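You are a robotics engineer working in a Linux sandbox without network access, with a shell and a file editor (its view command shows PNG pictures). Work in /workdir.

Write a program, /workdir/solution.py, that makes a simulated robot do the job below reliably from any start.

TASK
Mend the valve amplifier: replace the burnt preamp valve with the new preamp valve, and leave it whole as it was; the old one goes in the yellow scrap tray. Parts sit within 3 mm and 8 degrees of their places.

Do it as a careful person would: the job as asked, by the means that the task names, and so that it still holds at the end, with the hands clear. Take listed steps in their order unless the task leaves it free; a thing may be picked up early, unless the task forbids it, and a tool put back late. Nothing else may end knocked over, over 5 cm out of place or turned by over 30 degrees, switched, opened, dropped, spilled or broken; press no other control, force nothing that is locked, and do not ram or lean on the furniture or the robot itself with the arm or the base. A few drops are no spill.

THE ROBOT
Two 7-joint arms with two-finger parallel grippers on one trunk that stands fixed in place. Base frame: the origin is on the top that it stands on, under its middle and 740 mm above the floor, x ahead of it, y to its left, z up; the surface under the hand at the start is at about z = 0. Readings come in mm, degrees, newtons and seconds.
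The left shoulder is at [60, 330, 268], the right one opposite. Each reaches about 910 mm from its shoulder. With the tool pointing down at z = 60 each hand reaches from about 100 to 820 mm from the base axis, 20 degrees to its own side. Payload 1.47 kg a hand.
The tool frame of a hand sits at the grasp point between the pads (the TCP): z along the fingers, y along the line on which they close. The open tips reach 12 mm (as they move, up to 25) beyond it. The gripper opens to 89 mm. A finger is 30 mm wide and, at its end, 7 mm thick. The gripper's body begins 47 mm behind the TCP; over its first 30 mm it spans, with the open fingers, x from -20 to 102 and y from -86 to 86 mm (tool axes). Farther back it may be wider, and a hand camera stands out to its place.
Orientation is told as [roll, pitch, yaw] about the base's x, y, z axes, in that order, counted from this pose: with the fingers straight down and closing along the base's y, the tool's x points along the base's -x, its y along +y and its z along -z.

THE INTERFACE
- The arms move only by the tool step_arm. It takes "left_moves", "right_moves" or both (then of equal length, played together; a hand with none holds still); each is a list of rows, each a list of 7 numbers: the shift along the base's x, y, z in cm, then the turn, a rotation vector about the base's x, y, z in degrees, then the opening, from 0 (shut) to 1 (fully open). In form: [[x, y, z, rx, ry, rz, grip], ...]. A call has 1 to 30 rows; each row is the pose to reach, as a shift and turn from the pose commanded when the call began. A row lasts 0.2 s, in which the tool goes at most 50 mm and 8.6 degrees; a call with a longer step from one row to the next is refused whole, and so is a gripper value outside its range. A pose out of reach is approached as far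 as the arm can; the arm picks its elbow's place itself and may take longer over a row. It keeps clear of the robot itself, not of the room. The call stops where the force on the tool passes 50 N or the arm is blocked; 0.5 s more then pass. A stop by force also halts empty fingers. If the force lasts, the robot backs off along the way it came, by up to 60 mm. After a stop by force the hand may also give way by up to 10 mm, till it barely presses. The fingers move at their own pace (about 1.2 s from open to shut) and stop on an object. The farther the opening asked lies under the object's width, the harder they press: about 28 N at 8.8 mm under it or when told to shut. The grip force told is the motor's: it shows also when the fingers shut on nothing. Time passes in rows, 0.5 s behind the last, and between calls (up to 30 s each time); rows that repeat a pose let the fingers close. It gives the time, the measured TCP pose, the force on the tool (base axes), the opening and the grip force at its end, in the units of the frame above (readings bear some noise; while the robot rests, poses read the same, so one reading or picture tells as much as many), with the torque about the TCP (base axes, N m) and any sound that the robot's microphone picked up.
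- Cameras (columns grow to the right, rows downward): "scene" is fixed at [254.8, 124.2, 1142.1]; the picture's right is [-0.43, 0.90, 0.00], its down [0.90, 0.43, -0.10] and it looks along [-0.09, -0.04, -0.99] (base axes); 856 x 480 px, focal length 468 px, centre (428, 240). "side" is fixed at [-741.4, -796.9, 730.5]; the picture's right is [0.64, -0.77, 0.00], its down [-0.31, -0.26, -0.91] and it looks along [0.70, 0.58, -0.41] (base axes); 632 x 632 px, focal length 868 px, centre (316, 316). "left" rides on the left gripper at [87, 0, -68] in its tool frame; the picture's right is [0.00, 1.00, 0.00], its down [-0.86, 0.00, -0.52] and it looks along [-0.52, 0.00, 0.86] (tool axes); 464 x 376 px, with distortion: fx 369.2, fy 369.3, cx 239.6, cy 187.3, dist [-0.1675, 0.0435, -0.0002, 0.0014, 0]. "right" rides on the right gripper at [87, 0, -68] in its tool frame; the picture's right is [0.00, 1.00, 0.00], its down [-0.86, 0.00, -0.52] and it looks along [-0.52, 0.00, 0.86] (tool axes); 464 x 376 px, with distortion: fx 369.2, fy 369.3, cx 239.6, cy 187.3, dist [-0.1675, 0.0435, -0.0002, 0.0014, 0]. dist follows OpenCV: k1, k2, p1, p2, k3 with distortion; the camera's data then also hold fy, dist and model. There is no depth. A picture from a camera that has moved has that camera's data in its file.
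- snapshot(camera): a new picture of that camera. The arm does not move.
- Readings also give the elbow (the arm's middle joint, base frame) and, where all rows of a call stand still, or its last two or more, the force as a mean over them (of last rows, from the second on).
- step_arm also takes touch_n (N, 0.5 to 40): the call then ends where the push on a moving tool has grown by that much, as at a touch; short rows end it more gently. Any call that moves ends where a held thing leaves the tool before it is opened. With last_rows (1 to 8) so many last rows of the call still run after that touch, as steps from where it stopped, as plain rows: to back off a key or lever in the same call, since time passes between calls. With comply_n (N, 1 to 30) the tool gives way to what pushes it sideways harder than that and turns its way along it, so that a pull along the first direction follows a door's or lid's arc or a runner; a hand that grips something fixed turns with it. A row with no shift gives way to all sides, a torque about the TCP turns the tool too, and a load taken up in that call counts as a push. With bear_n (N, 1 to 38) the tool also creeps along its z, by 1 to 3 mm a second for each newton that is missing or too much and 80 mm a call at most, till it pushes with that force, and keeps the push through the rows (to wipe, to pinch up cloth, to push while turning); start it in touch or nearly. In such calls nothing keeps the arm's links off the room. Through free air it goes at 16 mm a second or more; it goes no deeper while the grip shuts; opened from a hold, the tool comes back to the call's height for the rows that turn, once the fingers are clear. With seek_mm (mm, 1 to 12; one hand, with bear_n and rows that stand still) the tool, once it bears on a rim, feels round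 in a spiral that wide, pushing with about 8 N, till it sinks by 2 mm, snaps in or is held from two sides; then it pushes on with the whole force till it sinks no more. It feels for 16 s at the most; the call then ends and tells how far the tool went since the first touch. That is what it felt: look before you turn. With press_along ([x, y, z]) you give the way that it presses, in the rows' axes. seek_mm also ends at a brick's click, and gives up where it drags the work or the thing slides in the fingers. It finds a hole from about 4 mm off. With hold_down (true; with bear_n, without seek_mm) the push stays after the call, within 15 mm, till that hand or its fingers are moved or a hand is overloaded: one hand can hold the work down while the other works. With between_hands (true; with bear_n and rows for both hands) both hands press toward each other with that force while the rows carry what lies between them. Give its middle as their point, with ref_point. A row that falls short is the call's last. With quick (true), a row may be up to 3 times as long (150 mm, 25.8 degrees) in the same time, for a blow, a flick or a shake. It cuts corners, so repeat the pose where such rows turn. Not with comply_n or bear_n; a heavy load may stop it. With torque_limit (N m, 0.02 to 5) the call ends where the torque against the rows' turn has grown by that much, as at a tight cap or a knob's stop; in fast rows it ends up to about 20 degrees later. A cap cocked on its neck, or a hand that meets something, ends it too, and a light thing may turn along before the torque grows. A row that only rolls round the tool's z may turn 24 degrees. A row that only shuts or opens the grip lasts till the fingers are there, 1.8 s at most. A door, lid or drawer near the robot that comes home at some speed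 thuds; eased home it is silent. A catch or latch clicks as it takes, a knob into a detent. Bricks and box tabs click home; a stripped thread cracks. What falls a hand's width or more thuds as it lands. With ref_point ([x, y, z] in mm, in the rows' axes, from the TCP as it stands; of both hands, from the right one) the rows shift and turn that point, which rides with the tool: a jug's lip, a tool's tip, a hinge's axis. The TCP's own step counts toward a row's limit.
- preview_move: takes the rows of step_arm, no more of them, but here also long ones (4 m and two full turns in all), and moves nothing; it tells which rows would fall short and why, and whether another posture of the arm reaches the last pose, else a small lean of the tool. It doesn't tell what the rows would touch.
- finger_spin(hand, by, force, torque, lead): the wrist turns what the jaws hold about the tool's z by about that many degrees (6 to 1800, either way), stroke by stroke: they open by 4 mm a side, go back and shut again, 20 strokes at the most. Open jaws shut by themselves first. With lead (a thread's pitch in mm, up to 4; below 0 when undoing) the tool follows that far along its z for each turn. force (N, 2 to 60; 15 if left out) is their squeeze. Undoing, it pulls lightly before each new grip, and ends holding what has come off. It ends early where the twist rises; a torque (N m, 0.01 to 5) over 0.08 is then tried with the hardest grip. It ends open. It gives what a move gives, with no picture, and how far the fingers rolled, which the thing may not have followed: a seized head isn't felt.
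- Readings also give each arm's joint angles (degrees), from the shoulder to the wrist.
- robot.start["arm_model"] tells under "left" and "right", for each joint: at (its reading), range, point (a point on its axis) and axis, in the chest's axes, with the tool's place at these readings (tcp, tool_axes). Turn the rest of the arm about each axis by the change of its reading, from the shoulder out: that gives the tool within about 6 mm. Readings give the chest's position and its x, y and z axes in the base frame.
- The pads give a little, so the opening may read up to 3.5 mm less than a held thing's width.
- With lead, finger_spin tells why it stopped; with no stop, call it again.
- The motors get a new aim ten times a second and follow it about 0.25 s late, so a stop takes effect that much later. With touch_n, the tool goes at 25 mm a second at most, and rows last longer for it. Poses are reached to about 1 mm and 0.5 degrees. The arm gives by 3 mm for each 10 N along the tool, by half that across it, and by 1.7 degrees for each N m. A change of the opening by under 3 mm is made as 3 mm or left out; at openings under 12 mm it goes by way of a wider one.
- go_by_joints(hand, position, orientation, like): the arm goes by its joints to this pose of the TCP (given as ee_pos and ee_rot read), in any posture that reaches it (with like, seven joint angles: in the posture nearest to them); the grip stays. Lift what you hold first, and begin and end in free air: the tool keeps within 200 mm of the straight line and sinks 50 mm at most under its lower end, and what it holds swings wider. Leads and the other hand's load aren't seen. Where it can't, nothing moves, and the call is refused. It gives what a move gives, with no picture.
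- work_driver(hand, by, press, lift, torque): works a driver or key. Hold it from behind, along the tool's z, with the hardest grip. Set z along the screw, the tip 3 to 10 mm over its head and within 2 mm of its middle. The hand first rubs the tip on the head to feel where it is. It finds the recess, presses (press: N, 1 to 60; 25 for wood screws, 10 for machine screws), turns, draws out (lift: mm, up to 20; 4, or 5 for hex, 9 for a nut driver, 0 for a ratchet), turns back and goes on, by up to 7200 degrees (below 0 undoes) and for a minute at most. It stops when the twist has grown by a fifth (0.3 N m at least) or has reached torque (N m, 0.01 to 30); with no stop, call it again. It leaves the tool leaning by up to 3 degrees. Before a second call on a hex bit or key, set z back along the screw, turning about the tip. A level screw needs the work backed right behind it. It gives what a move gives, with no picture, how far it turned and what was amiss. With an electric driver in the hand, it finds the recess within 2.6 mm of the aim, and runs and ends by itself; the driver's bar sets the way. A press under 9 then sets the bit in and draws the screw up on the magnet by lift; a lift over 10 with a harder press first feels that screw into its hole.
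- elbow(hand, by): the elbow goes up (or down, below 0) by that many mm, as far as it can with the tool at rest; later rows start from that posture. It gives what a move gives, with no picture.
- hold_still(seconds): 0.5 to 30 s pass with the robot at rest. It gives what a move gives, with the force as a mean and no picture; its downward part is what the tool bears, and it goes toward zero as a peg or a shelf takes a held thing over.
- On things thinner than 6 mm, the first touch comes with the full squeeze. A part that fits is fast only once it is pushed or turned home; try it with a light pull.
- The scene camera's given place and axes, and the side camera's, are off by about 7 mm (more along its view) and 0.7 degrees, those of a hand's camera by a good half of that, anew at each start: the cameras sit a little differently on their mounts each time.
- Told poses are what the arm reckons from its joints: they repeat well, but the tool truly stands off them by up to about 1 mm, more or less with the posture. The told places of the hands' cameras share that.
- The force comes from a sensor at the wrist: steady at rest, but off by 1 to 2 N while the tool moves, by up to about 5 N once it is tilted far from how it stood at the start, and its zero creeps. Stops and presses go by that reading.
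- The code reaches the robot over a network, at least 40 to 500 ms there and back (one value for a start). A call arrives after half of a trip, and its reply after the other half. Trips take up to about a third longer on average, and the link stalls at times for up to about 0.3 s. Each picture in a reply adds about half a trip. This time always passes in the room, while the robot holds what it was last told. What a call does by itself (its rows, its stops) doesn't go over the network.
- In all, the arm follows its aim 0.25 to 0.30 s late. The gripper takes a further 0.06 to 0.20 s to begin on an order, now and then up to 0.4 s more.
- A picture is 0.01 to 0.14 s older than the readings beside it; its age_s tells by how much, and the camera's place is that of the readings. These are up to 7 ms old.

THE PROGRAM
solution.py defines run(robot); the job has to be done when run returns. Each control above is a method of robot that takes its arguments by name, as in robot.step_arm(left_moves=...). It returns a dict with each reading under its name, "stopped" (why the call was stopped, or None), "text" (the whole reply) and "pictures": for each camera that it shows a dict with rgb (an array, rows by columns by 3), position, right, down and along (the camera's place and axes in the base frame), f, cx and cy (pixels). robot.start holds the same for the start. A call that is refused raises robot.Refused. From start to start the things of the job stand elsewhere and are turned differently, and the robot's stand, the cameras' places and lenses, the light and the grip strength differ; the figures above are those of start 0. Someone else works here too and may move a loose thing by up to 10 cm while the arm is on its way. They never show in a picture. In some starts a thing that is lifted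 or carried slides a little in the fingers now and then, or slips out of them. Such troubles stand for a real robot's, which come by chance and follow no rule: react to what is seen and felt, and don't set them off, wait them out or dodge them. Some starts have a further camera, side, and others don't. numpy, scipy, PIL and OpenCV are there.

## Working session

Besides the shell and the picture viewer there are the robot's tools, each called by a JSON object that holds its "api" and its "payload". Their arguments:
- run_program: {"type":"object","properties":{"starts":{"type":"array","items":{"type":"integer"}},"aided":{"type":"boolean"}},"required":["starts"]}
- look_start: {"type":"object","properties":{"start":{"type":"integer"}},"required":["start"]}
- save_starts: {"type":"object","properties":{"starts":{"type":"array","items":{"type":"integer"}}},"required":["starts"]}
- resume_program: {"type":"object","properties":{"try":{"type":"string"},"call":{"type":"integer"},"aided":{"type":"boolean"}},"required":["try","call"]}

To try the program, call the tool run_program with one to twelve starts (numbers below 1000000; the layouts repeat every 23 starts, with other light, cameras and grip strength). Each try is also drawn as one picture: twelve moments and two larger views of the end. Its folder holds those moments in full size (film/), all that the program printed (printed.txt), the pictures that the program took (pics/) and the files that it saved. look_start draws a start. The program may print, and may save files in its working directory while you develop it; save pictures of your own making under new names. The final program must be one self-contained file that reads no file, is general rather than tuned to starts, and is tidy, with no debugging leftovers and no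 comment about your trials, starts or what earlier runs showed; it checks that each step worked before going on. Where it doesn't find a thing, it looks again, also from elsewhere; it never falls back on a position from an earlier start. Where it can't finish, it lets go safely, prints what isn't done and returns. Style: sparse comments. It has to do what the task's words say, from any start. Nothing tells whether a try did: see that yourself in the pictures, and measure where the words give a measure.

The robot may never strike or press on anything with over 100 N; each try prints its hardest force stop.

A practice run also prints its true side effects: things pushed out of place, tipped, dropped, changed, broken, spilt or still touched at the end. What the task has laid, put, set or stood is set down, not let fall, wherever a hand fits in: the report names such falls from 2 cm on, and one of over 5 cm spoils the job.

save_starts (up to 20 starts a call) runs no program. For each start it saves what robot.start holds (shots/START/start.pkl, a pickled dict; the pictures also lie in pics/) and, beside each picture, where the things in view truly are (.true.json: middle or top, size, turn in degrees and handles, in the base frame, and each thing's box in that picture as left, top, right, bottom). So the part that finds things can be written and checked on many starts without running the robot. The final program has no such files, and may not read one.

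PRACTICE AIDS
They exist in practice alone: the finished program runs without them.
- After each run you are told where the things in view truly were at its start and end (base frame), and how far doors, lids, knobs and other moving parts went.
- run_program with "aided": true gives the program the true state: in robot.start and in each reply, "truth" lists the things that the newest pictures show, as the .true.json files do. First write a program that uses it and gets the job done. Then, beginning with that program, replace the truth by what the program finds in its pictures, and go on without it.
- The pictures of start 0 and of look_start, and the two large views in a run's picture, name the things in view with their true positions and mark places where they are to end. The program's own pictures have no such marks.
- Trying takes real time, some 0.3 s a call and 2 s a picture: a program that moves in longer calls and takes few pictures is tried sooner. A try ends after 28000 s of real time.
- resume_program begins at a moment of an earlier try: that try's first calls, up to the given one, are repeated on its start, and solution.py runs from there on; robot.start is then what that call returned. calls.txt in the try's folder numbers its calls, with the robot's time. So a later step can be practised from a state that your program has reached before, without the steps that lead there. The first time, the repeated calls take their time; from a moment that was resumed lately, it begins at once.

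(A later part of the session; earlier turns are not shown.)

```bash
cd /workdir/dev; cat p4_job.py
```

```text
class Worker:
    """The left arm with its camera: looking, travelling, picking up and setting down."""

    def __init__(self, robot):
        self.robot, self.room = robot, Room()
        self.arm, self.other = Arm(robot, 'left'), Arm(robot, 'right')
        picture, arm, room = robot.start['pictures']['left'], self.arm, self.room
        self.told = arm.rot.T @ (picture['position'] - arm.pos), arm.rot.T @ camera_axes(picture)
        self.mount, self.grey, self.floor = self.told, 0., 300
        self.held = self.in_hand = None
        columns = [room.disc(foot - [back, 0, 0], 63 - back / 3, 900)
                   for foot, back in product((arm.shoulder, self.other.shoulder), (0, 45))]
        room.put('robot', *columns, room.disc(np.zeros(3), 46, 45), room.block(Pose([-9, 0, 0]), (81, 25), 100),
                 room.block(Pose([-100, 0, 0]), (90, 25), 900))

    def take(self):
        picture = self.robot.snapshot(camera='left')['pictures']['left']
        return picture, self.arm.pos, camera_axes(picture) @ self.told[1].T

    def view(self):
        return View(*self.take(), self.mount, self.arm.width, self.grey)

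    def hull(self, opening, margin):
        """Points on the hand in tool axes; its body gets a wider margin than the fingers."""
        return np.concatenate([box_points(low - margin - 3 * (i > 5), high + margin + 3 * (i > 5), 9 if i < 6 else 18)
                               for i, (low, high) in enumerate(hand_boxes(opening))])

    def forearm_lift(self, p, T):
        points = self.arm.forearm(p, T)
        heights = self.room.at(points)
        return (heights * (heights < TALL) - points[:, 2]).max()

    def fits(self, p, T, hull, room, wrist_range=160):
        return (p[0] > room.EDGE and self.arm.may_reach(p, T, wrist_range)
                and room.depth(p + hull @ T.T) < 0 and self.forearm_lift(p, T) < 0)

    def routes(self, p, T):
        """Rows to a pose that pass over the things on the table and round the robot's own columns."""
        arm, held = self.arm, self.held
        hull = self.hull(held.span if held else arm.grip, 10)
        if held:
            hull = np.r_[hull, self.in_hand(held.points(9, 10))]
        step = np.clip(np.linalg.norm(p - arm.p) / 24, .1, 8)
        poses = [(arm.p, arm.T)] + arm.path(arm.p, arm.T, p, T, step, 2.5, arm.twist_to(p, T))
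        share = np.linspace(0, 1, len(poses))
        floor, sag = (held.FLOOR, 14) if held else (self.floor, 0)
        floor *= np.linalg.norm((p - arm.p)[:2]) > 50
        wide, tracks = self.room.widened(6), []
        for bow in ((0, 0), (45, 0), (90, 0), (140, 0), (0, 45), (0, 110), (0, -45), (60, 60), (60, -60), (-40, 0)):
            track = np.array([q for q, _ in poses]) + np.sin(np.pi * share)[:, None] * [*bow, 0]
            points = np.array([q + hull @ R.T for q, (_, R) in zip(track, poses)])
            heights = self.room.at(points)
            lift = np.maximum((np.maximum(heights * (heights < TALL) + sag, floor) - points[..., 2]).max(1), 0)
            lift = np.maximum(lift, [self.forearm_lift(q, R) for q, (_, R) in zip(track, poses)])
            crowded = (heights > TALL).sum() / 3 + (wide.at(points) > TALL).sum() / 15
            tracks.append((crowded + np.hypot(*bow) / 4 + lift.max(), track, lift))
        for _, track, lift in sorted(tracks, key=itemgetter(0))[:3]:
            away = abs(np.arange(len(poses)) - np.arange(len(poses))[:, None])
            track[:, 2] = (track[:, 2] + lift - 8 * np.maximum(away - 2, 0)).max(1)
            fine = [(q, R) for q, (_, R) in zip(track, poses)]
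            fine = arm.path(arm.p, arm.T, *fine[0], 8, 2.5) + fine + arm.path(*fine[-1], p, T, 8, 2.5)
            yield thin_out([(arm.p, arm.T)] + fine, 44) + [(p, T)] * 2

    def travel(self, p, T, then=None):
        """Goes to a pose if there is a way, and if the place then is in reach from there."""
        self.arm.raise_elbow()
        for rows in self.routes(np.array(p, float), T):
            if self.arm.reaches(rows + ([] if then is None else [(then, T)])):
                check(self.arm.follow(rows), 'the arm was stopped on its way')
                return True
        return False

    def aim(self, target, yaw, distance, pitch=0.):
        T = tool(yaw, pitch)
        return target - T @ (self.mount[0] + distance * self.mount[1][:, 2]), T

    def look_round(self, target, distance, count=3):
        """Views of a point from sides as different as the room allows."""
        arm, room, hull, options = self.arm, self.room, self.hull(self.arm.grip, 10), []
        ring = circle(target, UP, 6, 4)
        ring[:, 2] = np.maximum(ring[:, 2], np.minimum(room.at(ring), target[2] + 35))
        for side in range(0, 360, 15):
            for farther, skew, slant in product((0, 45, 100), (0, 35, -35), (30, 21, 40)):
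                eye, T = target + spin([0, 0, side]) @ spin([0, -slant, 0]) @ UP * (distance + farther), tool(side + skew)
                p = eye - T @ self.mount[0]
                if self.fits(p, T, hull, room, 150) and room.in_sight(eye, ring).all():
                    options.append((arm.wrist_angle(p, T) - skew, p, T))
                    break
        if not options:
            return []
        angles = np.array([option[0] for option in options])
        span = min(np.ptp(angles), 85 * (count - 1))
        now = arm.wrist_angle(arm.p, arm.T)
        middle = np.clip(now, angles.min() + span / 2, angles.max() - span / 2)
        views, used = [], []
        for wanted in middle + np.linspace(-.5, .5, count) * span * (1 if now < middle else -1):
            for _ in range(min(8, len(options))):
                options.sort(key=lambda option: abs(option[0] - wanted) + sum(abs(option[0] - a) < 35 for a in used) * 150)
                angle, p, T = options.pop(0)
                if self.travel(p, T):
                    views.append(self.view())
                    used.append(angle)
                    break
        return views

    def places_round(self, point):
        """Where to look for a thing last known at a point: there, and then farther and farther afield."""
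        places = [np.array([x, y, 25.]) for x, y in product((40, 250, 460), (-420, -210, 0, 210, 420, 630))]
        places = [place for place in places if np.linalg.norm(place - point) > 90 and self.room.at(place) < TALL]
        return [point] + sorted(places, key=lambda place: np.linalg.norm(place - point))[:7]

    def leads(self, rod):
        """Points that are worth a close look for a rod."""
        if not rod.lost:
            yield rod.middle(), []
        for place in self.places_round(rod.middle()):
            self.room.put(rod.name)
            log('TAG', rod.name, 'far')
            views, tried = self.look_round(place, 340), []
            if not views:
                continue
            finder = Finder(rod, views, self.room, place)
            for guess, score in zip(*finder.search(190)):
                if score > -3 and len(tried) < 2 and all(np.linalg.norm(guess[:2] - other) > 40 for other in tried):
                    tried.append(guess[:2])
                    log('lead', guess, score)
                    rod.pose = finder.pose(guess)
                    self.room.stamp(rod)
                    yield rod.middle(), views

    def locate_rod(self, rod, count):
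        best, rod.marked = (-3, rod.pose, None), False
        self.arm.move(grip=rod.width + 30)
        for doubts, (point, far) in enumerate(self.leads(rod)):
            log('TAG', rod.name, 'near')
            views = self.look_round(point, 210, count)
            if not views:
                continue
            guesses, scores = Finder(rod, views + far, self.room, point).search(45)
            finder = Finder(rod, views, self.room, point)
            guesses, scores = finder.refine(guesses[:1].repeat(6, 0), 4, 1.)
            log('found', guesses[0], scores[0])
            best = max(best, (scores[0], finder.pose(guesses[0]), views), key=itemgetter(0))
            if best[0] > max(-.8 - doubts, -2.5):
                break
        _, rod.pose, views = best
        rod.lost = not views
        self.room.put(rod.name)
        check(views, f'the {rod.name} is nowhere to be seen')
        self.room.stamp(rod)
        return views

    def reach_for(self, part):
        """Brings the open hand over the best grip that the room allows, and returns its place."""
        arm, room, tried = self.arm, self.room.without(part), []
        wide, now, grasps, options = room.widened(1), arm.wrist_angle(arm.p, arm.T), part.grasps(), []
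        tiers = (18, 1.5, 0), (11, 1.5, 30), (8, 0, 120)
        for span, (play, margin, surcharge) in product({grasp[1] for grasp in grasps}, tiers):
            hull = self.hull(span + play, margin)
            for cost, width, p, T in grasps:
                if width == span and self.fits(p, T, hull, room, 178):
                    wrist, tight = arm.wrist_angle(p, T), wide.depth(p + hull @ T.T) > 0
                    cost += surcharge + abs(wrist - now) / 400 + 50 * (abs(wrist) > 165) + 60 * tight
                    options.append((cost, span, span + play, p, T))
        for _, part.span, opening, p, T in sorted(options, key=itemgetter(0)):
            if len(tried) < 30 and (opening, id(T)) not in tried:
                tried.append((opening, id(T)))
                if opening != arm.grip:
                    arm.move(grip=opening)
                if self.travel(p + HOVER * UP, T, then=p):
                    log('grasp', _, opening, p, rotvec(T @ DOWN))
                    return p
        raise Trouble(f'the {part.name} is out of reach')

    def take_hold(self, part, p, T):
        arm = self.arm
        arm.move(p + HOVER * UP, T, rest=1)
        arm.move(p, step=5, rest=1, touch_n=4)
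        check(np.linalg.norm(arm.pos - p) < 4, f'the fingers met something over the {part.name}')
        arm.move(grip=0)
        check(abs(arm.width - part.span) < 3, f'the fingers missed the {part.name}')

    def carry(self, part, height):
        arm = self.arm
        self.held, self.in_hand = part, Pose(arm.pos, arm.T).inverse() @ part.pose
        self.room.put(part.name)
        check(arm.follow([(arm.p + UP * z, arm.T) for z in np.r_[2:16:2, 20:height:8, height]]),
              f'the {part.name} did not come up')

    def follow_held(self):
        self.held.pose = Pose(self.arm.pos, self.arm.T) @ self.in_hand

    def gauge(self, view):
        """Measures again how the held part sits in the fingers."""
        part, hand = self.held, Pose(self.arm.pos, self.arm.T)
        self.follow_held()
        pivot = Pose(part.pose([0, 0, part.length]), hand.R)
        unmoved = part.refit([view], np.divide(part.CARRIED, 6), pivot, (3, 2))[1]
        pose, share = max((part.refit([view], part.CARRIED, pivot, reaches) for reaches in (NEAR, FAR)), key=itemgetter(1))
        check(share > .35, f'the {part.name} is askew in the fingers')
        slid = pose.gap(part.pose) > 3.5 or np.linalg.norm(rotvec(pose.R @ part.pose.R.T)) > 2
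        if isinstance(part, Valve) or (slid and share > unmoved + .1):
            self.in_hand = hand.inverse() @ pose

    def pose_for(self, pose):
        """The tool pose that brings the held part to a pose."""
        hand = pose @ self.in_hand.inverse()
        return hand.p, hand.R

    def let_go(self):
        arm, part = self.arm, self.held
        self.follow_held()
        arm.move(grip=part.span + 14)
        self.held, part.lost = None, part.span != part.width
        self.room.stamp(part)
        above = part.pose(part.points(99))[:, 2].max() - arm.p[2] + 36
        arm.move(arm.p + UP * max(above, HOVER), step=12, rest=1)

    def lower(self, p, force, play=8):
        """Goes down until the held part touches; tells how far that was above the expected height."""
        arm = self.arm
        arm.move(p - UP * play, step=3, touch_n=force)
        check(arm.width > self.held.span - 3, f'the {self.held.name} slipped out')
        return arm.pos[2] - p[2] if 'changed by as much' in arm.text else -np.inf

    def free_spots(self, half, near):
        """Places on the bare table for a rectangle in line with a pose, the nearest to it first."""
        room = self.room
        taken = ~room.bare | (room.top > 0)
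        n = int(np.hypot(*half) / room.CELL) + 1
        offsets = room.CELL * np.moveaxis(np.mgrid[-n:n + 1, -n:n + 1], 0, -1)
        inside = np.float32((abs(offsets @ near.R[:2, :2]) <= half).all(-1))
        blocked = cv2.filter2D(np.float32(taken), -1, inside)
        elbow_room = ndimage.distance_transform_edt(room.top < 40) * room.CELL
        reach = np.linalg.norm(room.xy - self.arm.shoulder[:2], axis=-1)
        cost = np.linalg.norm(room.xy - near.p[:2], axis=-1) + 4 * np.maximum(95 - elbow_room, 0) + 5 * blocked
        cost += 2 * np.maximum(280 - reach, 0) + 1e3 * ((reach < 215) | (reach > 700) | (room.xy[..., 0] < 100))
        for _ in range(10):
            spot = room.xy.reshape(-1, 2)[cost.argmin()]
            yield Pose(np.r_[spot, 0], near.R)
            cost[np.linalg.norm(room.xy - spot, axis=-1) < 50] = 1e6

    def ways_down(self, hull, stand):
        """Tool poses that put the held part on the origin, turned every way: one list for standing, one for lying."""
        part = self.held
        if not isinstance(part, Rod):
            return [[(part.LYING if part.span < part.width else Pose()) @ self.in_hand.inverse()]]
        x, _, z = self.in_hand.R[:, 2]
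        lean, ways = np.degrees(np.arctan2(x, -z)), []
        pitches = [lean, lean - 90 * np.sign(lean)] if part.span == part.width else [0]
        for pitch in pitches if stand else sorted(pitches, key=abs):
            R = tool(0, pitch) @ self.in_hand.R
            lying = R[2, 2] < .7
            hand = Pose(UP * lying * part.width / 2 - R[:, 2] * [1, 1, 0] * part.length / 2, R) @ self.in_hand.inverse()
            hand.p[2] += lying * np.clip(.5 - hand(hull)[:, 2].min(), 0, 14)
            ways.append([Pose().moved(0, 0, 0, yaw) @ hand for yaw in range(0, 360, 15) if abs(pitch) < 72])
        return ways

    def set_down(self, spots, stand=True):
        arm, part, wide = self.arm, self.held, self.room.widened(8)
        hull, now = self.hull(part.span + 14, 1), arm.wrist_angle(arm.p, arm.T)
        for hands, spot in product(self.ways_down(hull, stand), spots):
            options = []
            for p, T in (((spot @ hand).p, (spot @ hand).R) for hand in hands):
                wrist, steep = arm.wrist_angle(p, T), T[2, 2] > -.85
                # A steeply tilted hand has to point across the arm, or the elbow swings out.
                if self.fits(p, T, hull, self.room) and not (steep and (abs(wrist) < 80 or wide.depth(arm.forearm(p, T)) > 0)):
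                    options.append((abs(abs(wrist) - 115) if steep else abs(wrist - now) + abs(wrist) / 2, steep, p, T))
            for _, steep, p, T in sorted(options, key=itemgetter(0))[:5]:
                if steep and not (self.travel(p + UP * 230, tool(swing_twist(T)[1])) and self.travel(p + UP * 200, T, then=p)):
                    continue
                if self.travel(p + UP * 26, T, then=p):
                    slid = self.lower(p, 2)
                    if -10 < slid < 26:
                        self.in_hand = Pose(-UP @ T * max(slid - 2, 0)) @ self.in_hand
                        return self.let_go()
                    arm.move(p + UP * HOVER)
                    break
        raise Trouble(f'there is no place for the {part.name}')
```

```bash
cd /workdir/dev; cat p5_steps.py
```

```text
class Job(Worker):
    def __init__(self, robot):
        super().__init__(robot)
        self.amp, self.socket, self.cage, self.shield = Amplifier(), Socket(), Cage(), Shield()
        self.old, self.new = Valve('burnt valve'), Valve('new valve')
        self.tray, self.shots, self.troubled = None, [], False

    def survey(self):
        arm, shift = self.arm, 15 * len(self.shots)
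        if not self.shots:
            for q in np.array([[100., -30, -100, 95, 0, 70, -90], [150, -10, -168, 80, 0, 75, -90]]):
                self.other.by_joints(*self.other.forward(q)[:2], q)
        arm.move(arm.p + UP * max(400 - arm.p[2], 0), grip=OPEN)
        log('TAG', 'survey')
        for x, y in ((230, 470), (230, 100), (210, -200)):
            p, T = self.aim(np.array([x + shift, y, 0.]), 180 - shift / 2, 560, 20)
            q = arm.posture(p, T)
            if (q is not None and arm.by_joints(p, T, q)) or self.travel(p, T):
                self.shots.append(self.take())
        check(self.shots, 'the table is out of view')
        pictures = [shot[0] for shot in self.shots]
        self.mount = measure_mount(pictures, self.told)
        self.grey = np.median([light_and_hue(picture['rgb'])[1] for picture in pictures], (0, 1, 2))
        far = self.map_table()
        log('TAG', 'cage round')
        self.align(far, self.look_round(self.cage.pose([0, 0, self.cage.ROOF]), 220))
        self.map_table()

    def align(self, far, near):
        """Fits the amplifier's place and the camera's tilt, which the fingers show only roughly, to all views at once."""
        place = lambda x: self.amp.pose.moved(x[0], x[1], 0, x[2])

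        def outline(x, view):
            hand = Pose(view.p, view.T)
            curves = self.cage.outline(place(x).moved(0, 0, DECK), view) + self.amp.outline(place(x), view) * (view in far)
            return [((hand @ Pose(R=spin(-x[3:])) @ hand.inverse())(points), colour) for points, colour in curves]

        x, share = fit(far + near, outline, np.zeros(6), [5, 5, 2, .5, .5, .5], WIDE)
        log('align', x, place(x).p, share)
        check(near and share > .45, 'the cage is not to be seen on the amplifier')
        self.mount = [spin(x[3:]) @ told for told in self.mount]
        self.place_amp(place(x))

    def map_table(self):
        room, views = self.room, [View(*shot, self.mount, OPEN, self.grey) for shot in self.shots]
        check(self.find_amp(views), 'the amplifier is not to be seen')
        check(self.find_tray(views), 'the scrap tray is not to be seen')
        score, board = room.match(views, 'green', 12, (44, 39))
        log('board', score, board.p)
        if score > .3:
            room.put('board', room.block(board, (50, 45), 12), room.disc(board.p, 20, 21))
        self.new.pose, self.new.lost = board if score > .3 else self.amp.pose.moved(0, -220), True
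        self.cage.pose = self.amp.pose.moved(0, 0, DECK)
        room.stamp(self.cage)
        room.scan(views)
        self.floor = Part.FLOOR
        return views

    def find_amp(self, views):
        amp, fits = Amplifier(), []
        score, chassis = self.room.match(views, 'red', 50, (72, 142))
        for turn in (0, 180):
            amp.pose = chassis.moved(0, 0, 0, turn).moved(-amp.BACK, 0)
            fits.append(amp.refit(views, [10, 10, .01, .01, .01, 4], reaches=(12, 8, 5, 3, 2)))
        pose, share = max(fits, key=itemgetter(1))
        log('amp', score, pose.p, share)
        if score > .3 and share > .3 and pose.gap(self.amp.pose) > 8:
            self.place_amp(pose)
        return score > .3 and share > .3

    def place_amp(self, pose):
        self.amp.pose, self.socket.pose = pose, pose.moved(0, self.amp.SOCKET, DECK)
        self.room.put('amplifier', *self.amp.heights(self.room))

    def find_tray(self, views):
        room = self.room
        score, tray = room.match(views, 'yellow', 18, (65, 50))
        log('tray', score, tray.p, bearing(tray.R[:, 0]))
        if score > .6:
            self.tray = tray
            room.put('tray', room.block(tray, (66, 51), 26) - room.block(tray, (55, 40), 22))
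        return score > .6

    def locate_tray(self):
        for i, place in enumerate([self.tray.p] + self.places_round(self.tray.p)):
            log('TAG', 'tray')
            views = self.look_round(place, 360 if i else 270, 1 if self.held else 2)
            if views and self.find_tray(views):
                return views
        raise Trouble('the scrap tray is nowhere to be seen')

    def locate_cage(self):
        cage, room = Cage(), self.room
        # The height and half size of the handle, and the cage's pose under it: standing, or lying on either side.
        rests = [(level + 104, (8, 26), Pose(UP * level)) for level in (0, DECK)]
        rests += [(37, (12, 26), Pose().moved(0, 0, 0, turn).moved(-43.5, 0) @ cage.LYING) for turn in (0, 180)]
        for place in self.places_round(self.cage.middle())[:4]:
            log('TAG', 'cage far')
            views, fits = self.look_round(place * [1, 1, 0] + UP * 110, 380), [(None, 0)]
            for height, half, rest in rests * bool(views):
                score, handle = room.match(views, 'wood', height, half, np.linalg.norm(room.xy - place[:2], axis=-1) < 200)
                cage.pose = handle.moved(0, 0, 0, 180 * (handle.R[:, 0] @ self.amp.pose.R[:, 0] < 0)) @ rest
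                log('handle', height, score, handle.p)
                if score > .2:
                    fits.append(cage.refit(views, [6, 6, 0, 0, 0, 8], reaches=(14, 10, 7, 4, 2, 2)))
            pose, share = max(fits, key=itemgetter(1))
            if share > .4:
                self.cage.pose, self.cage.lost = pose, False
                return room.stamp(self.cage)
        raise Trouble('the cage is nowhere to be seen standing or lying flat')

    def locate(self, part):
        if part is self.cage:
            return self.locate_cage()
        views = self.locate_rod(part, 4 if part is self.new else 3)
        if part is self.new and part.upright():
            part.find_stripe(views, self.room.without(part))

    def in_socket(self, part):
        return isinstance(part, Rod) and part.upright() and part.pose.gap(self.socket.pose) < 8

    def approach(self, part):
        """Brings the open hand over a part, and returns the place where it is to grip."""
        if not self.in_socket(part):
            return self.reach_for(part)
        p, part.span = self.socket.pose([0, 0, part.GRIP + 2]), part.width
        self.arm.move(grip=part.width + 14)
        check(self.travel(p + HOVER * UP, self.socket.pose.R @ tool(0)), 'the socket is out of reach')
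        return p

    def sight(self, part, view):
        """How a part has shifted from where it was thought to be, or None if it isn't there."""
        if isinstance(part, Valve) and self.in_socket(part):
            return Pose() if self.sight_socket(view) else None
        if isinstance(part, Valve) or (part is self.shield and not part.upright()):
            finder = Finder(part, [view], self.room, part.middle())
            guesses, scores = finder.refine(finder.guess(part.pose).repeat(6, 0), 4, 1.2)
            log('sight', finder.pose(guesses[0]).p - part.pose.p, scores[0])
            return Pose() if scores[0] > -6 else None
        pose, share = part.refit([view], part.RESTING, reaches=FAR)
        return pose @ part.pose.inverse() if share > .6 else None

    def sight_socket(self, view):
        pose, share = self.socket.refit([view], self.socket.RESTING, reaches=WIDE)
        if share > .5 and self.socket.empty:
            self.socket.pose = pose
        return share > .5 and pose.gap(self.socket.pose) < 3

    def pick(self, part):
        arm = self.arm
        for doubts in range(3):
            before = part.middle()
            if part.lost or (part is self.new and not self.in_socket(part)):
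                self.locate(part)
            found_again = doubts and np.linalg.norm(part.middle() - before) < 3
            p = self.approach(part)
            log('TAG', part.name, 'over')
            shift = self.sight(part, self.view()) or (found_again and Pose())
            if shift:
                part.pose = shift @ part.pose
                break
            self.lose(part)
        check(shift, f'the {part.name} is not where it was seen')
        part.lost, seated = True, self.in_socket(part)
        if seated and part is self.shield:
            self.socket.pose = Pose(part.pose.p, self.socket.pose.R)
        self.take_hold(part, shift(p), shift.R @ arm.T)
        self.settle(part)
        self.carry(part, 66 if seated else 100 if part is self.cage and part.pose.p[2] > 50 else 26)

    def lose(self, part):
        part.lost = True
        self.arm.move(self.arm.p + UP * 60)
        if part.pose.p[2] > DECK - 5:
            self.recheck_amp()

    def recheck_amp(self):
        log('TAG', 'amp')
        views = self.look_round(self.amp.pose([30, 0, DECK]), 450)
        check(views and self.find_amp(views), 'the amplifier is not to be seen')

    def settle(self, part):
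        """Works out where the closed fingers have brought a part that still rests on its place."""
        hand = Pose(self.arm.pos, self.arm.T)
        if isinstance(part, Rod) and part.span == part.width:
            local = hand.inverse() @ part.pose
            axis = unit(local.R[:, 2] * [1, 0, 1])
            part.pose = hand @ Pose(local([0, 0, 30]) * [1, 0, 1], spin(np.degrees(np.cross(local.R[:, 2], axis))) @ local.R)
            part.pose = part.pose.moved(0, 0, -30)
        part.marked = False
        if part is self.old or hand.R[:, 2] @ part.pose.R[:, 2] > -.998:
            return
        log('TAG', part.name, 'grip')
        view = self.view()
        if part is self.new and not part.find_stripe([view], Room()):
            return
        pose, share = part.refit([view], part.GRIPPED, Pose(part.pose([0, 0, part.length]), hand.R), WIDE)
        if share > .3:
            part.pose, part.marked = pose, share > .5

    def park(self):
        places = {self.cage: ((45, 123), (60, 400)), self.shield: ((30, 30), (120, 200))}
        half, near = places.get(self.held, ((40, 40), (150, -190)))
        near = self.amp.pose.moved(*near)
        if self.held is self.cage and self.in_hand.R[2, 2] > -.9:
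            half, near = (65, 123), Pose(self.amp.pose([60, 570, 0]), self.cage.pose.R @ Cage.LYING.R.T).moved(-60, 0)
        elif self.in_hand.R[2, 2] > -.9:
            half, near = (45, 45), self.amp.pose.moved(30, 630)
        self.set_down(self.free_spots(half, near))

    def press_home(self, home, clear):
        """Lowers the held part from the height clear onto its home, pushes it in and lets go."""
        arm, part, snaps = self.arm, self.held, self.arm.snaps
        p, T = self.pose_for(home)
        arm.move(p + UP * clear, T, step=8, rest=2)
        above = self.lower(p, 4)
        if above > 13:
            arm.move(rest=8, bear_n=6, seek_mm=3)
            above = self.lower(np.r_[arm.p[:2], p[2]], 4)
        check(abs(above) < 13, f'the {part.name} does not go onto its place')
        for more, options in ((0, {}), (3, {}), (6, {}), (6, {'seek_mm': 3})):
            arm.move(rest=9, bear_n=part.PUSH + more, **options)
            if arm.snaps > snaps or arm.stopped:
                break
        if not arm.stopped:
            arm.move(arm.p + UP * (part.PUSH + more) / 4, rest=1)
        check(arm.snaps > snaps, f'the {part.name} did not snap home')
        self.in_hand = Pose(arm.pos, arm.T).inverse() @ home
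        self.let_go()
        log('TAG', part.name, 'home')
        view = self.view()
        if part is self.new:
            arm.move(T=self.socket.pose.R @ tool(0), rest=1)
            view = self.view()
            part.find_stripe([view], Room())
        pose, share = part.refit([view], part.SEATED)
        off = home.inverse() @ pose
        log('off', off.p, bearing(off.R[:, 0]), share)
        close = abs(np.r_[off.p, bearing(off.R[:, 0])]) < [2, 2, 5 if part is self.new else 3, 5]
        check(share > .5 and close.all(), f'the {part.name} does not sit right')

    def take_cage_off(self):
        self.pick(self.cage)
        self.shield.pose = self.socket.pose.moved(0, 0, 0, 180)
        self.room.stamp(self.shield)
        self.park()

    def take_shield_off(self):
        self.old.pose = self.socket.pose.moved(0, 0, 2)
        self.room.stamp(self.old)
        self.pick(self.shield)
        self.park()

    def scrap_old_valve(self):
        old = self.old
        self.pick(old)
        self.socket.empty = True
        self.locate_tray()
        self.set_down([self.tray.moved(x, 0, 4) for x in (0, 25, -25)], stand=False)
        finder = Finder(old, self.locate_tray(), self.room, self.tray.p)
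        guesses, scores = finder.search(85)
        log('found', guesses[0], scores[0])
        old.lost = True
        check(scores[0] > -2 and (abs(self.tray.inverse()(finder.pose(guesses[0])([0, 0, 27]))) < [60, 45, 40]).all(),
              'the burnt valve is not in the tray')

    def held_straight(self):
        return self.in_hand.R[2, 2] < -.995 and self.in_hand.p[2] > self.held.GRIP - 6

    def keyed(self):
        """Whether the new valve is held straight, with its stripe toward the camera."""
        return self.held_straight() and self.new.marked and abs(bearing(self.in_hand.R[:, 0])) < 30

    def pick_until(self, part, ready):
        """Picks a part up, and parks it and grips it anew until it is held the right way."""
        for _ in range(4):
            self.pick(part)
            if ready():
                return
            self.park()
        raise Trouble(f'the {part.name} could not be gripped the right way')

    def fit_new_valve(self):
        valve = self.new
        self.pick_until(valve, self.keyed)
        home = lambda: self.socket.pose.moved(0, 0, 2, 180)
        check(self.travel(*self.pose_for(home().moved(0, 0, 42))), 'the socket is out of reach')
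        log('TAG', 'socket')
        view = self.view()
        check(self.sight_socket(view), 'the socket is not where it was')
        self.follow_held()
        check(valve.find_stripe([view], Room()), 'the stripe has turned out of view')
        self.in_hand = Pose(self.arm.pos, self.arm.T).inverse() @ valve.pose
        self.gauge(view)
        check(self.keyed(), 'the new valve has turned in the fingers')
        self.press_home(home(), 16)
        self.socket.empty = False

    def put_shield_on(self):
        self.pick_until(self.shield, self.held_straight)
        turn = bearing(DOWN @ self.in_hand.R[:, 0])
        home = self.socket.pose.moved(0, 0, 0, 180 if abs(turn) > 155 else turn)
        check(self.travel(*self.pose_for(home.moved(0, 0, 72))), 'the socket is out of reach')
        log('TAG', 'shield up')
        view = self.view()
        check(self.sight_socket(view), 'the socket is not where it was')
        self.gauge(view)
        self.press_home(home, 66)

    def put_cage_on(self):
        self.pick_until(self.cage, self.held_straight)
        home = self.amp.pose.moved(0, 0, DECK)
        check(self.travel(*self.pose_for(home.moved(0, 0, 100))), 'the amplifier is out of reach')
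        log('TAG', 'cage up')
        self.gauge(self.view())
        self.press_home(home, 90)

    def recover(self):
        """After trouble: notes where a dropped part should lie, sets a held one down, and frees the hand."""
        arm, part = self.arm, self.held
        if part and arm.width < part.span - 3:
            self.held, part.lost = None, True
            part.pose = Pose(arm.pos * [1, 1, 0], self.amp.pose.R)
        elif not part and arm.grip == 0:
            arm.move(grip=arm.width + 14)
        if self.shield.lost and np.linalg.norm((self.shield.pose.p - self.socket.pose.p)[:2]) < 20:
            self.shield.pose, self.shield.lost = self.socket.pose.moved(0, 0, 0, 180), False
        arm.move(arm.p + UP * np.clip(260 - arm.p[2], 0, 100), step=10)
        if self.held:
            self.park()

    def attempt(self, step, tries=4):
        for _ in range(tries):
            try:
                if self.troubled:
                    self.recover()
                self.troubled = False
                step()
                return True
            except (Trouble, self.robot.Refused) as trouble:
                print(f'Trouble: {trouble}.')
                log('TROUBLE', trouble)
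                self.troubled = True
        return False

    def withdraw(self):
        arm = self.arm
        if self.troubled:
            self.attempt(lambda: None, 2)
        if self.held:
            self.lower(arm.p * [1, 1, 0], 3)
            self.let_go()
        arm.move(arm.p + UP * max(320 - arm.p[2], 0))


def run(robot):
    robot = Spy(robot)
    job = Job(robot)
    log_job(job)
    steps = [(job.survey, 'find the amplifier'), (job.take_cage_off, 'take the cage off'),
             (job.take_shield_off, 'take the shield off'), (job.scrap_old_valve, 'put the burnt valve in the scrap tray'),
             (job.fit_new_valve, 'fit the new valve'), (job.put_shield_on, 'put the shield back'),
             (job.put_cage_on, 'put the cage back')]
    while steps and job.attempt(steps[0][0]):
        steps.pop(0)
    job.withdraw()
    print('Not done: ' + ', '.join(words for _, words in steps) + '.' if steps else 'The amplifier is mended.')
```

```bash
cd /workdir/dev; cat p3_tfind.py p3_room.py
```

```text
class Finder:
    """Scores guesses at a rod's pose by how its shape shows in some views.

    A guess is a row: x and y of the top of the shank, the level that the rod rests on, its bearing and its tilt."""

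    def __init__(self, rod, views, room, near):
        self.rod, self.views, self.room, self.near = rod, views, room.without(rod), near
        self.props = self.room.widened(4)
        self.cues, self.bustle = [], []
        for view in views:
            scale = view.K[0, 0] / np.linalg.norm(view.eye - near)
            light = cv2.GaussianBlur(view.light, (0, 0), np.sqrt(max((.7 * scale) ** 2 - .5, .1)))
            slope = np.hypot(*np.gradient(light)) * scale
            self.cues.append(np.float32(np.dstack([light, slope / (slope + .045), view.hue])))
            plain = np.maximum(1 - np.linalg.norm(view.hue, axis=-1) / .4, 0)
            self.bustle.append(cv2.GaussianBlur(np.float32(self.cues[-1][..., 1] * plain), (0, 0), 7 * scale))

    def poses(self, guesses):
        rod = self.rod
        x, y, level, yaw, tilt = guesses.T
        cos, sin, yaw = np.cos(np.radians(tilt)), np.sin(np.radians(tilt)), np.radians(yaw)
        rise = np.max([rod.top * cos + rod.base * sin, rod.shank * cos + rod.width / 2 * sin], 0)
        return np.c_[x, y, level + rise], np.c_[sin * np.cos(yaw), sin * np.sin(yaw), cos]

    def pose(self, guess):
        (head,), (axis,) = self.poses(guess[None])
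        return Pose(head, frame(axis)).moved(0, 0, -self.rod.top)

    def guess(self, pose):
        head, axis = pose([0, 0, self.rod.top]), pose.R[:, 2]
        guess = np.array([[*head[:2], 0, bearing(axis), np.degrees(np.arccos(np.clip(axis[2], -1, 1)))]])
        guess[0, 4] = 0 if guess[0, 4] < 10 else 90 if guess[0, 4] > 82 else guess[0, 4]
        guess[0, 2] = head[2] - self.poses(guess)[0][0, 2]
        return guess

    def traits(self, view, cues, heads, axes):
        radius, shank, dome = self.rod.width / 2, self.rod.shank, self.rod.domed
        rays = unit(view.eye - heads)
        facing = (axes * rays).sum(1, keepdims=True)
        across = unit(np.cross(axes, rays) + 1e-6)
        head, foot, right, ahead = (view.pixel(heads + offset) @ [[1], [1j]] for offset in
                                    (0, -shank * axes, radius * across, radius * np.cross(rays, across)))
        shrink = 1 / (1 + facing * shank / np.linalg.norm(view.eye - heads, axis=1, keepdims=True)) - 1

        def probe(down, x, y, image=cues):
            """The cues at a share of the way down the shank, and x, y radii to its side and toward its head."""
            z = head + (foot - head) * down + (1 + shrink * down) * ((right - head) * x + (ahead - head) * y)
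            return sample(image, np.stack([z.real, z.imag], -1))

        def rims(gap):
            x, y = np.cos(np.linspace(.45, 2.7, 5)), np.sin(np.linspace(.45, 2.7, 5))
            return dict(side=probe(np.repeat([.1, .37, .63, .9], 2), np.tile([1, -1], 4) * (1 + gap), 0),
                        head=probe(0, x * (1 + gap), y * (np.maximum(abs(facing), dome) + gap)),
                        foot=probe(1, x * (1 + gap), -y * (abs(facing) + gap)), neck=probe(0, x * .85, -y * (facing + gap)))

        def front(down, x, depth=1., shift=0.):
            return probe(down, x, shift - facing * np.sqrt(depth ** 2 - x ** 2))

        def end(down, size):
            return probe(down, size * around[0], size * around[1] * abs(facing))[..., 0]

        def comb(down):
            """How much more the light changes across the axis than along it."""
            light = probe(np.repeat([down - .05, down + .05], 9), np.tile(np.linspace(-.6, .6, 9), 2), 0)[..., 0].reshape(-1, 2, 9)
            return np.tanh((abs(np.diff(light, axis=2)).mean(1) - abs(np.diff(light, axis=1))[:, 0, 1:]) / .1)

        inner, outer, three = rims(-.26), rims(.28), np.array([-.45, 0, .45])
        around = np.cos(np.arange(6) * np.pi / 3), np.sin(np.arange(6) * np.pi / 3)
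        cap = probe(0, .38 * around[0], .38 * around[1] + .25 * dome * (1 - abs(facing)))
        body = front(np.repeat([.25, .5, .7], 3), np.tile(three, 3))
        outside = np.concatenate([outer['side'], outer['head'], outer['foot']], 1)
        ground = np.median(outside[..., 0], 1)[:, None]
        found = dict(busy_cap=np.c_[cap[..., 1], inner['head'][..., 1]], busy_body=body[..., 1], busy_ground=outside[..., 1],
                     tint=np.minimum(np.linalg.norm(np.concatenate([cap, body], 1)[..., 2:], axis=-1) / .4, 1),
                     cap=np.tanh((cap[..., 0] - ground) / .4), band=np.tanh((body[:, :3, 0] - ground) / .4),
                     core=np.tanh((body[:, 3:, 0] - ground) / .4))
        for name in inner:
            change = outer[name] - inner[name]
            found['dark_' + name] = np.tanh(change[..., 0] / .25)
            found['sharp_' + name] = np.tanh(abs(change[..., 0]) / .25 + abs(change[..., 2:]).sum(-1) / .25)
        sideways = np.clip(2.5 - 3 * abs(facing), 0, 1)
        if dome:
            rings = [front(np.repeat([.11, .84], 3), np.tile(three, 2), .86, shift)[..., 0] for shift in (0, -.2, .2)]
            pip = probe(-.37, np.array([0, -.55, .55]), 0)
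            red = probe(np.repeat([.6, .8], 11), np.tile(np.linspace(-1.25, 1.25, 11), 2), 0)[..., 2].reshape(-1, 2, 11).mean(1)
            found.update(rings=np.tanh((rings[0] - (rings[1] + rings[2]) / 2) / .08),
                         pip=np.tanh((pip[:, 1:, 0].min(1, keepdims=True) - pip[:, :1, 0]) / .15) * sideways,
                         pins=comb(1.13) * sideways, comb_cap=comb(-.14) * sideways, busy_pins=probe(1.13, three, 0)[..., 1] * sideways,
                         busy_pip=(pip[:, :1, 1] - pip[:, 1:, 1]) * sideways, busy_beyond=probe(1.37, three, 0)[..., 1] * sideways,
                         dark_plate=np.tanh((front(.02, three)[..., 0] - front(-.1, three)[..., 0]) / .3) * sideways,
                         bright_pins=np.tanh((probe(1.13, three, 0)[..., 0] - probe(.94, three, 0)[..., 0]) / .3) * sideways,
                         stripe=np.tanh((red[:, 1:-1] - np.maximum(red[:, 2:], red[:, :-2])).max(1, keepdims=True) / .15))
        else:
            found.update(hole=np.tanh((end(0, .72) - end(0, .15) - .2) / .4) * np.clip(3 * facing - .3, 0, 1),
                         mouth=np.tanh((end(1, 1.1) - end(1, .65)) / .3) * np.clip(-3 * facing - .3, 0, 1),
                         streak=np.tanh((body[..., 0].reshape(-1, 3, 3).max(2) - inner['side'][..., 0].mean(1)[:, None]) / .5))
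        seen = probe(np.array([0, 0, 0, 1]), np.array([-1, 0, 1, 0]), np.array([0, 1, 0, 0]), view.clear).min(1) > .5
        return {name: values.mean(1) for name, values in found.items()}, seen & self.room.in_sight(view.eye, heads + 4 * UP)

    def mean_traits(self, guesses):
        found = [self.traits(view, cues, *self.poses(guesses)) for view, cues in zip(self.views, self.cues)]
        count = sum(seen for _, seen in found)
        return {name: sum(traits[name] * seen for traits, seen in found) / np.maximum(count, 1) for name in found[0][0]}, count

    def score(self, guesses):
        traits, count = self.mean_traits(guesses)
        heads, axes = self.poses(guesses)
        level, tilt = guesses[:, 2], guesses[:, 4]
        score = np.where(tilt == 0, *(sum(weight * traits.get(name, 1) for name, weight in looks.items()) for looks in self.rod.looks))
        sunk = self.room.depth(heads[:, None] - axes[:, None] * self.rod.shank * [[0], [.5], [1]]) + 2
        unpropped = (tilt < 32) | (self.props.at(heads) < level + 8)
        seen = count / len(self.views)
        return (np.minimum(score, score * np.sqrt(seen)) - 3 * (1 - seen) - 9 * (seen == 0)
                - np.clip(sunk / 6, 0, 5) - (tilt % 90 > 0) * (.3 + 4 * unpropped) - (level > 30))

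    def seeds(self, radius):
        xy = self.room.xy[self.room.xy[..., 0] > Room.EDGE]
        top, seeds = self.room.at(xy), []
        places = np.r_[np.c_[xy, 0 * top][top < 30], np.c_[xy, top][np.isin(top, Room.SHELVES)]]
        away = np.linalg.norm(places[:, :2] - self.near[:2], axis=1)
        places = places[away < radius + away.min()]
        for tilt, turns in ((0, 1), (45, 10), (72, 14), (90, 20)):
            guesses = np.c_[places, np.full((len(places), 2), [0, tilt])]
            heads = self.poses(guesses)[0]
            seen = [sample(view.clear, view.pixel(heads)) * self.room.in_sight(view.eye, heads + 4 * UP) for view in self.views]
            busy = sum(sample(image, view.pixel(heads)) * share for view, image, share in zip(self.views, self.bustle, seen))
            best = np.argsort(-busy / np.maximum(sum(seen), 1))[:900]
            seeds += [guesses[best] + [0, 0, 0, yaw, 0] for yaw in np.arange(turns) * 360 / turns]
        return np.concatenate(seeds)

    def refine(self, guesses, rounds=6, step=2.):
        """The best guesses after some rounds of trying out their neighbours, and their scores."""
        random = np.random.default_rng(0)
        for i in range(rounds):
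            guesses = guesses[:max(120 >> i, 6)]
            nudges = random.normal(size=(len(guesses), 40, 5)) * [1, 1, 0, 4, 4] * step * .7 ** i
            nudges[:, 0] = 0
            nudges[..., 4] *= guesses[:, 4:] % 90 > 0
            tried = guesses[:, None] + nudges
            scores = self.score(tried.reshape(-1, 5)).reshape(len(guesses), -1)
            order = np.argsort(-scores.max(1))
            guesses, scores = tried[order, scores.argmax(1)[order]], scores.max(1)[order]
        return guesses, scores

    def search(self, radius):
        seeds = self.seeds(radius)
        return self.refine(seeds[np.argsort(-self.score(seeds))])


class Room:
    """Height maps of the things on the table."""
    CELL, CORNER, EDGE, SHELVES = 3., np.array([-210., -570.]), -30, (4, 12, DECK)

    def __init__(self):
        self.xy = self.CORNER + self.CELL * np.moveaxis(np.mgrid[:300, :480], 0, -1)
        self.things, self.top = {}, np.zeros(self.xy.shape[:2])
        self.bare = self.top > 0

    def block(self, pose, half, height):
        return height * (abs((self.xy - pose.p[:2]) @ pose.R[:2, :2]) < np.add(half, 1.5)).all(-1)

    def disc(self, centre, radius, height):
        return height * (np.linalg.norm(self.xy - centre[:2], axis=-1) < radius + 1.5)

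    def put(self, name, *shapes):
        self.things[name] = np.max([0 * self.top, *shapes], 0)
        self.top = np.max(list(self.things.values()), 0)

    def cells(self, points):
        index = np.rint((points[..., :2] - self.CORNER) / self.CELL).astype(int)
        return tuple(np.moveaxis(np.clip(index, 0, np.subtract(self.top.shape, 1)), -1, 0))

    def stamp(self, part):
        points, heights = part.pose(part.points(2)), 0 * self.top
        np.maximum.at(heights, self.cells(points), points[:, 2])
        self.put(part.name, heights)

    def at(self, points):
        return self.top[self.cells(points)]

    def without(self, part):
        rest = copy.copy(self)
        rest.things = dict(self.things)
        rest.put(part.name)
        return rest

    def widened(self, cells):
        wide = copy.copy(self)
        wide.top = ndimage.maximum_filter(self.top, 2 * cells + 1)
        return wide

    def depth(self, points):
        return (self.at(points) - points[..., 2]).max(-1)

    def in_sight(self, eye, points):
        steps = np.arange(12, 230, 12)[:, None]
        return self.depth(points[..., None, :] + unit(eye - points)[..., None, :] * steps) < 0

    def spread(self, view, image, z):
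        """A picture laid out on the level z, and where it shows that level."""
        uv = view.pixel(np.dstack([self.xy, np.full(self.top.shape, z)]))
        seen = sample(view.clear, uv)
        return sample(np.float32(image), uv) * seen, seen

    def match(self, views, colour, z, half, within=True):
        """The rectangle that holds the most of a colour, with the least of it round about."""
        shown, seen = np.sum([self.spread(view, view.mask(colour), z) for view in views], 0)
        shown = shown / np.maximum(seen, 1) * within
        n = int(np.hypot(*half) / self.CELL) + 8
        offsets = self.CELL * np.moveaxis(np.mgrid[-n:n + 1, -n:n + 1], 0, -1)
        best = -1, None
        for yaw in range(-90, 90, 4):
            beyond = (abs(offsets @ spin([0, 0, yaw])[:2, :2]) - half).max(-1)
            inner = np.clip(.5 - beyond / self.CELL, 0, 1)
            outer = (beyond < 15) - inner
            score = cv2.filter2D(shown, -1, inner / inner.sum() - .3 * outer / outer.sum())
            if score.max() > best[0]:
                best = score.max(), Pose().moved(*self.xy.reshape(-1, 2)[score.argmax()], 0, yaw)
        return best

    def scan(self, views):
        """Marks the bare table, and as a steep slope whatever bounds it at the back."""
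        level, x = np.median(views[0].light[views[0].mask('grey')]), self.xy[..., 0]
        for view in views:
            calm = np.hypot(*np.gradient(cv2.GaussianBlur(view.light, (0, 0), 1))) < .035
            self.bare |= self.spread(view, view.mask('grey') & calm & (abs(view.light - level) < .45), 0)[0] > .9
        self.bare = ndimage.binary_closing(self.bare)
        self.put('leaflet')
        unknown = ~self.bare & (self.widened(10).top == 0) & (x > 260) & (np.cumsum(self.bare & (x > 0), 0) > 15)
        depth = np.cumsum(np.cumsum(ndimage.uniform_filter(unknown * 1., 15) > .6, 0) > 0, 0) * self.CELL
        depth = ndimage.grey_closing(ndimage.grey_opening(depth, (1, 15)), (1, 41))
        self.put('leaflet', np.minimum(2.3 * ndimage.maximum_filter(depth, 15), 285))
```

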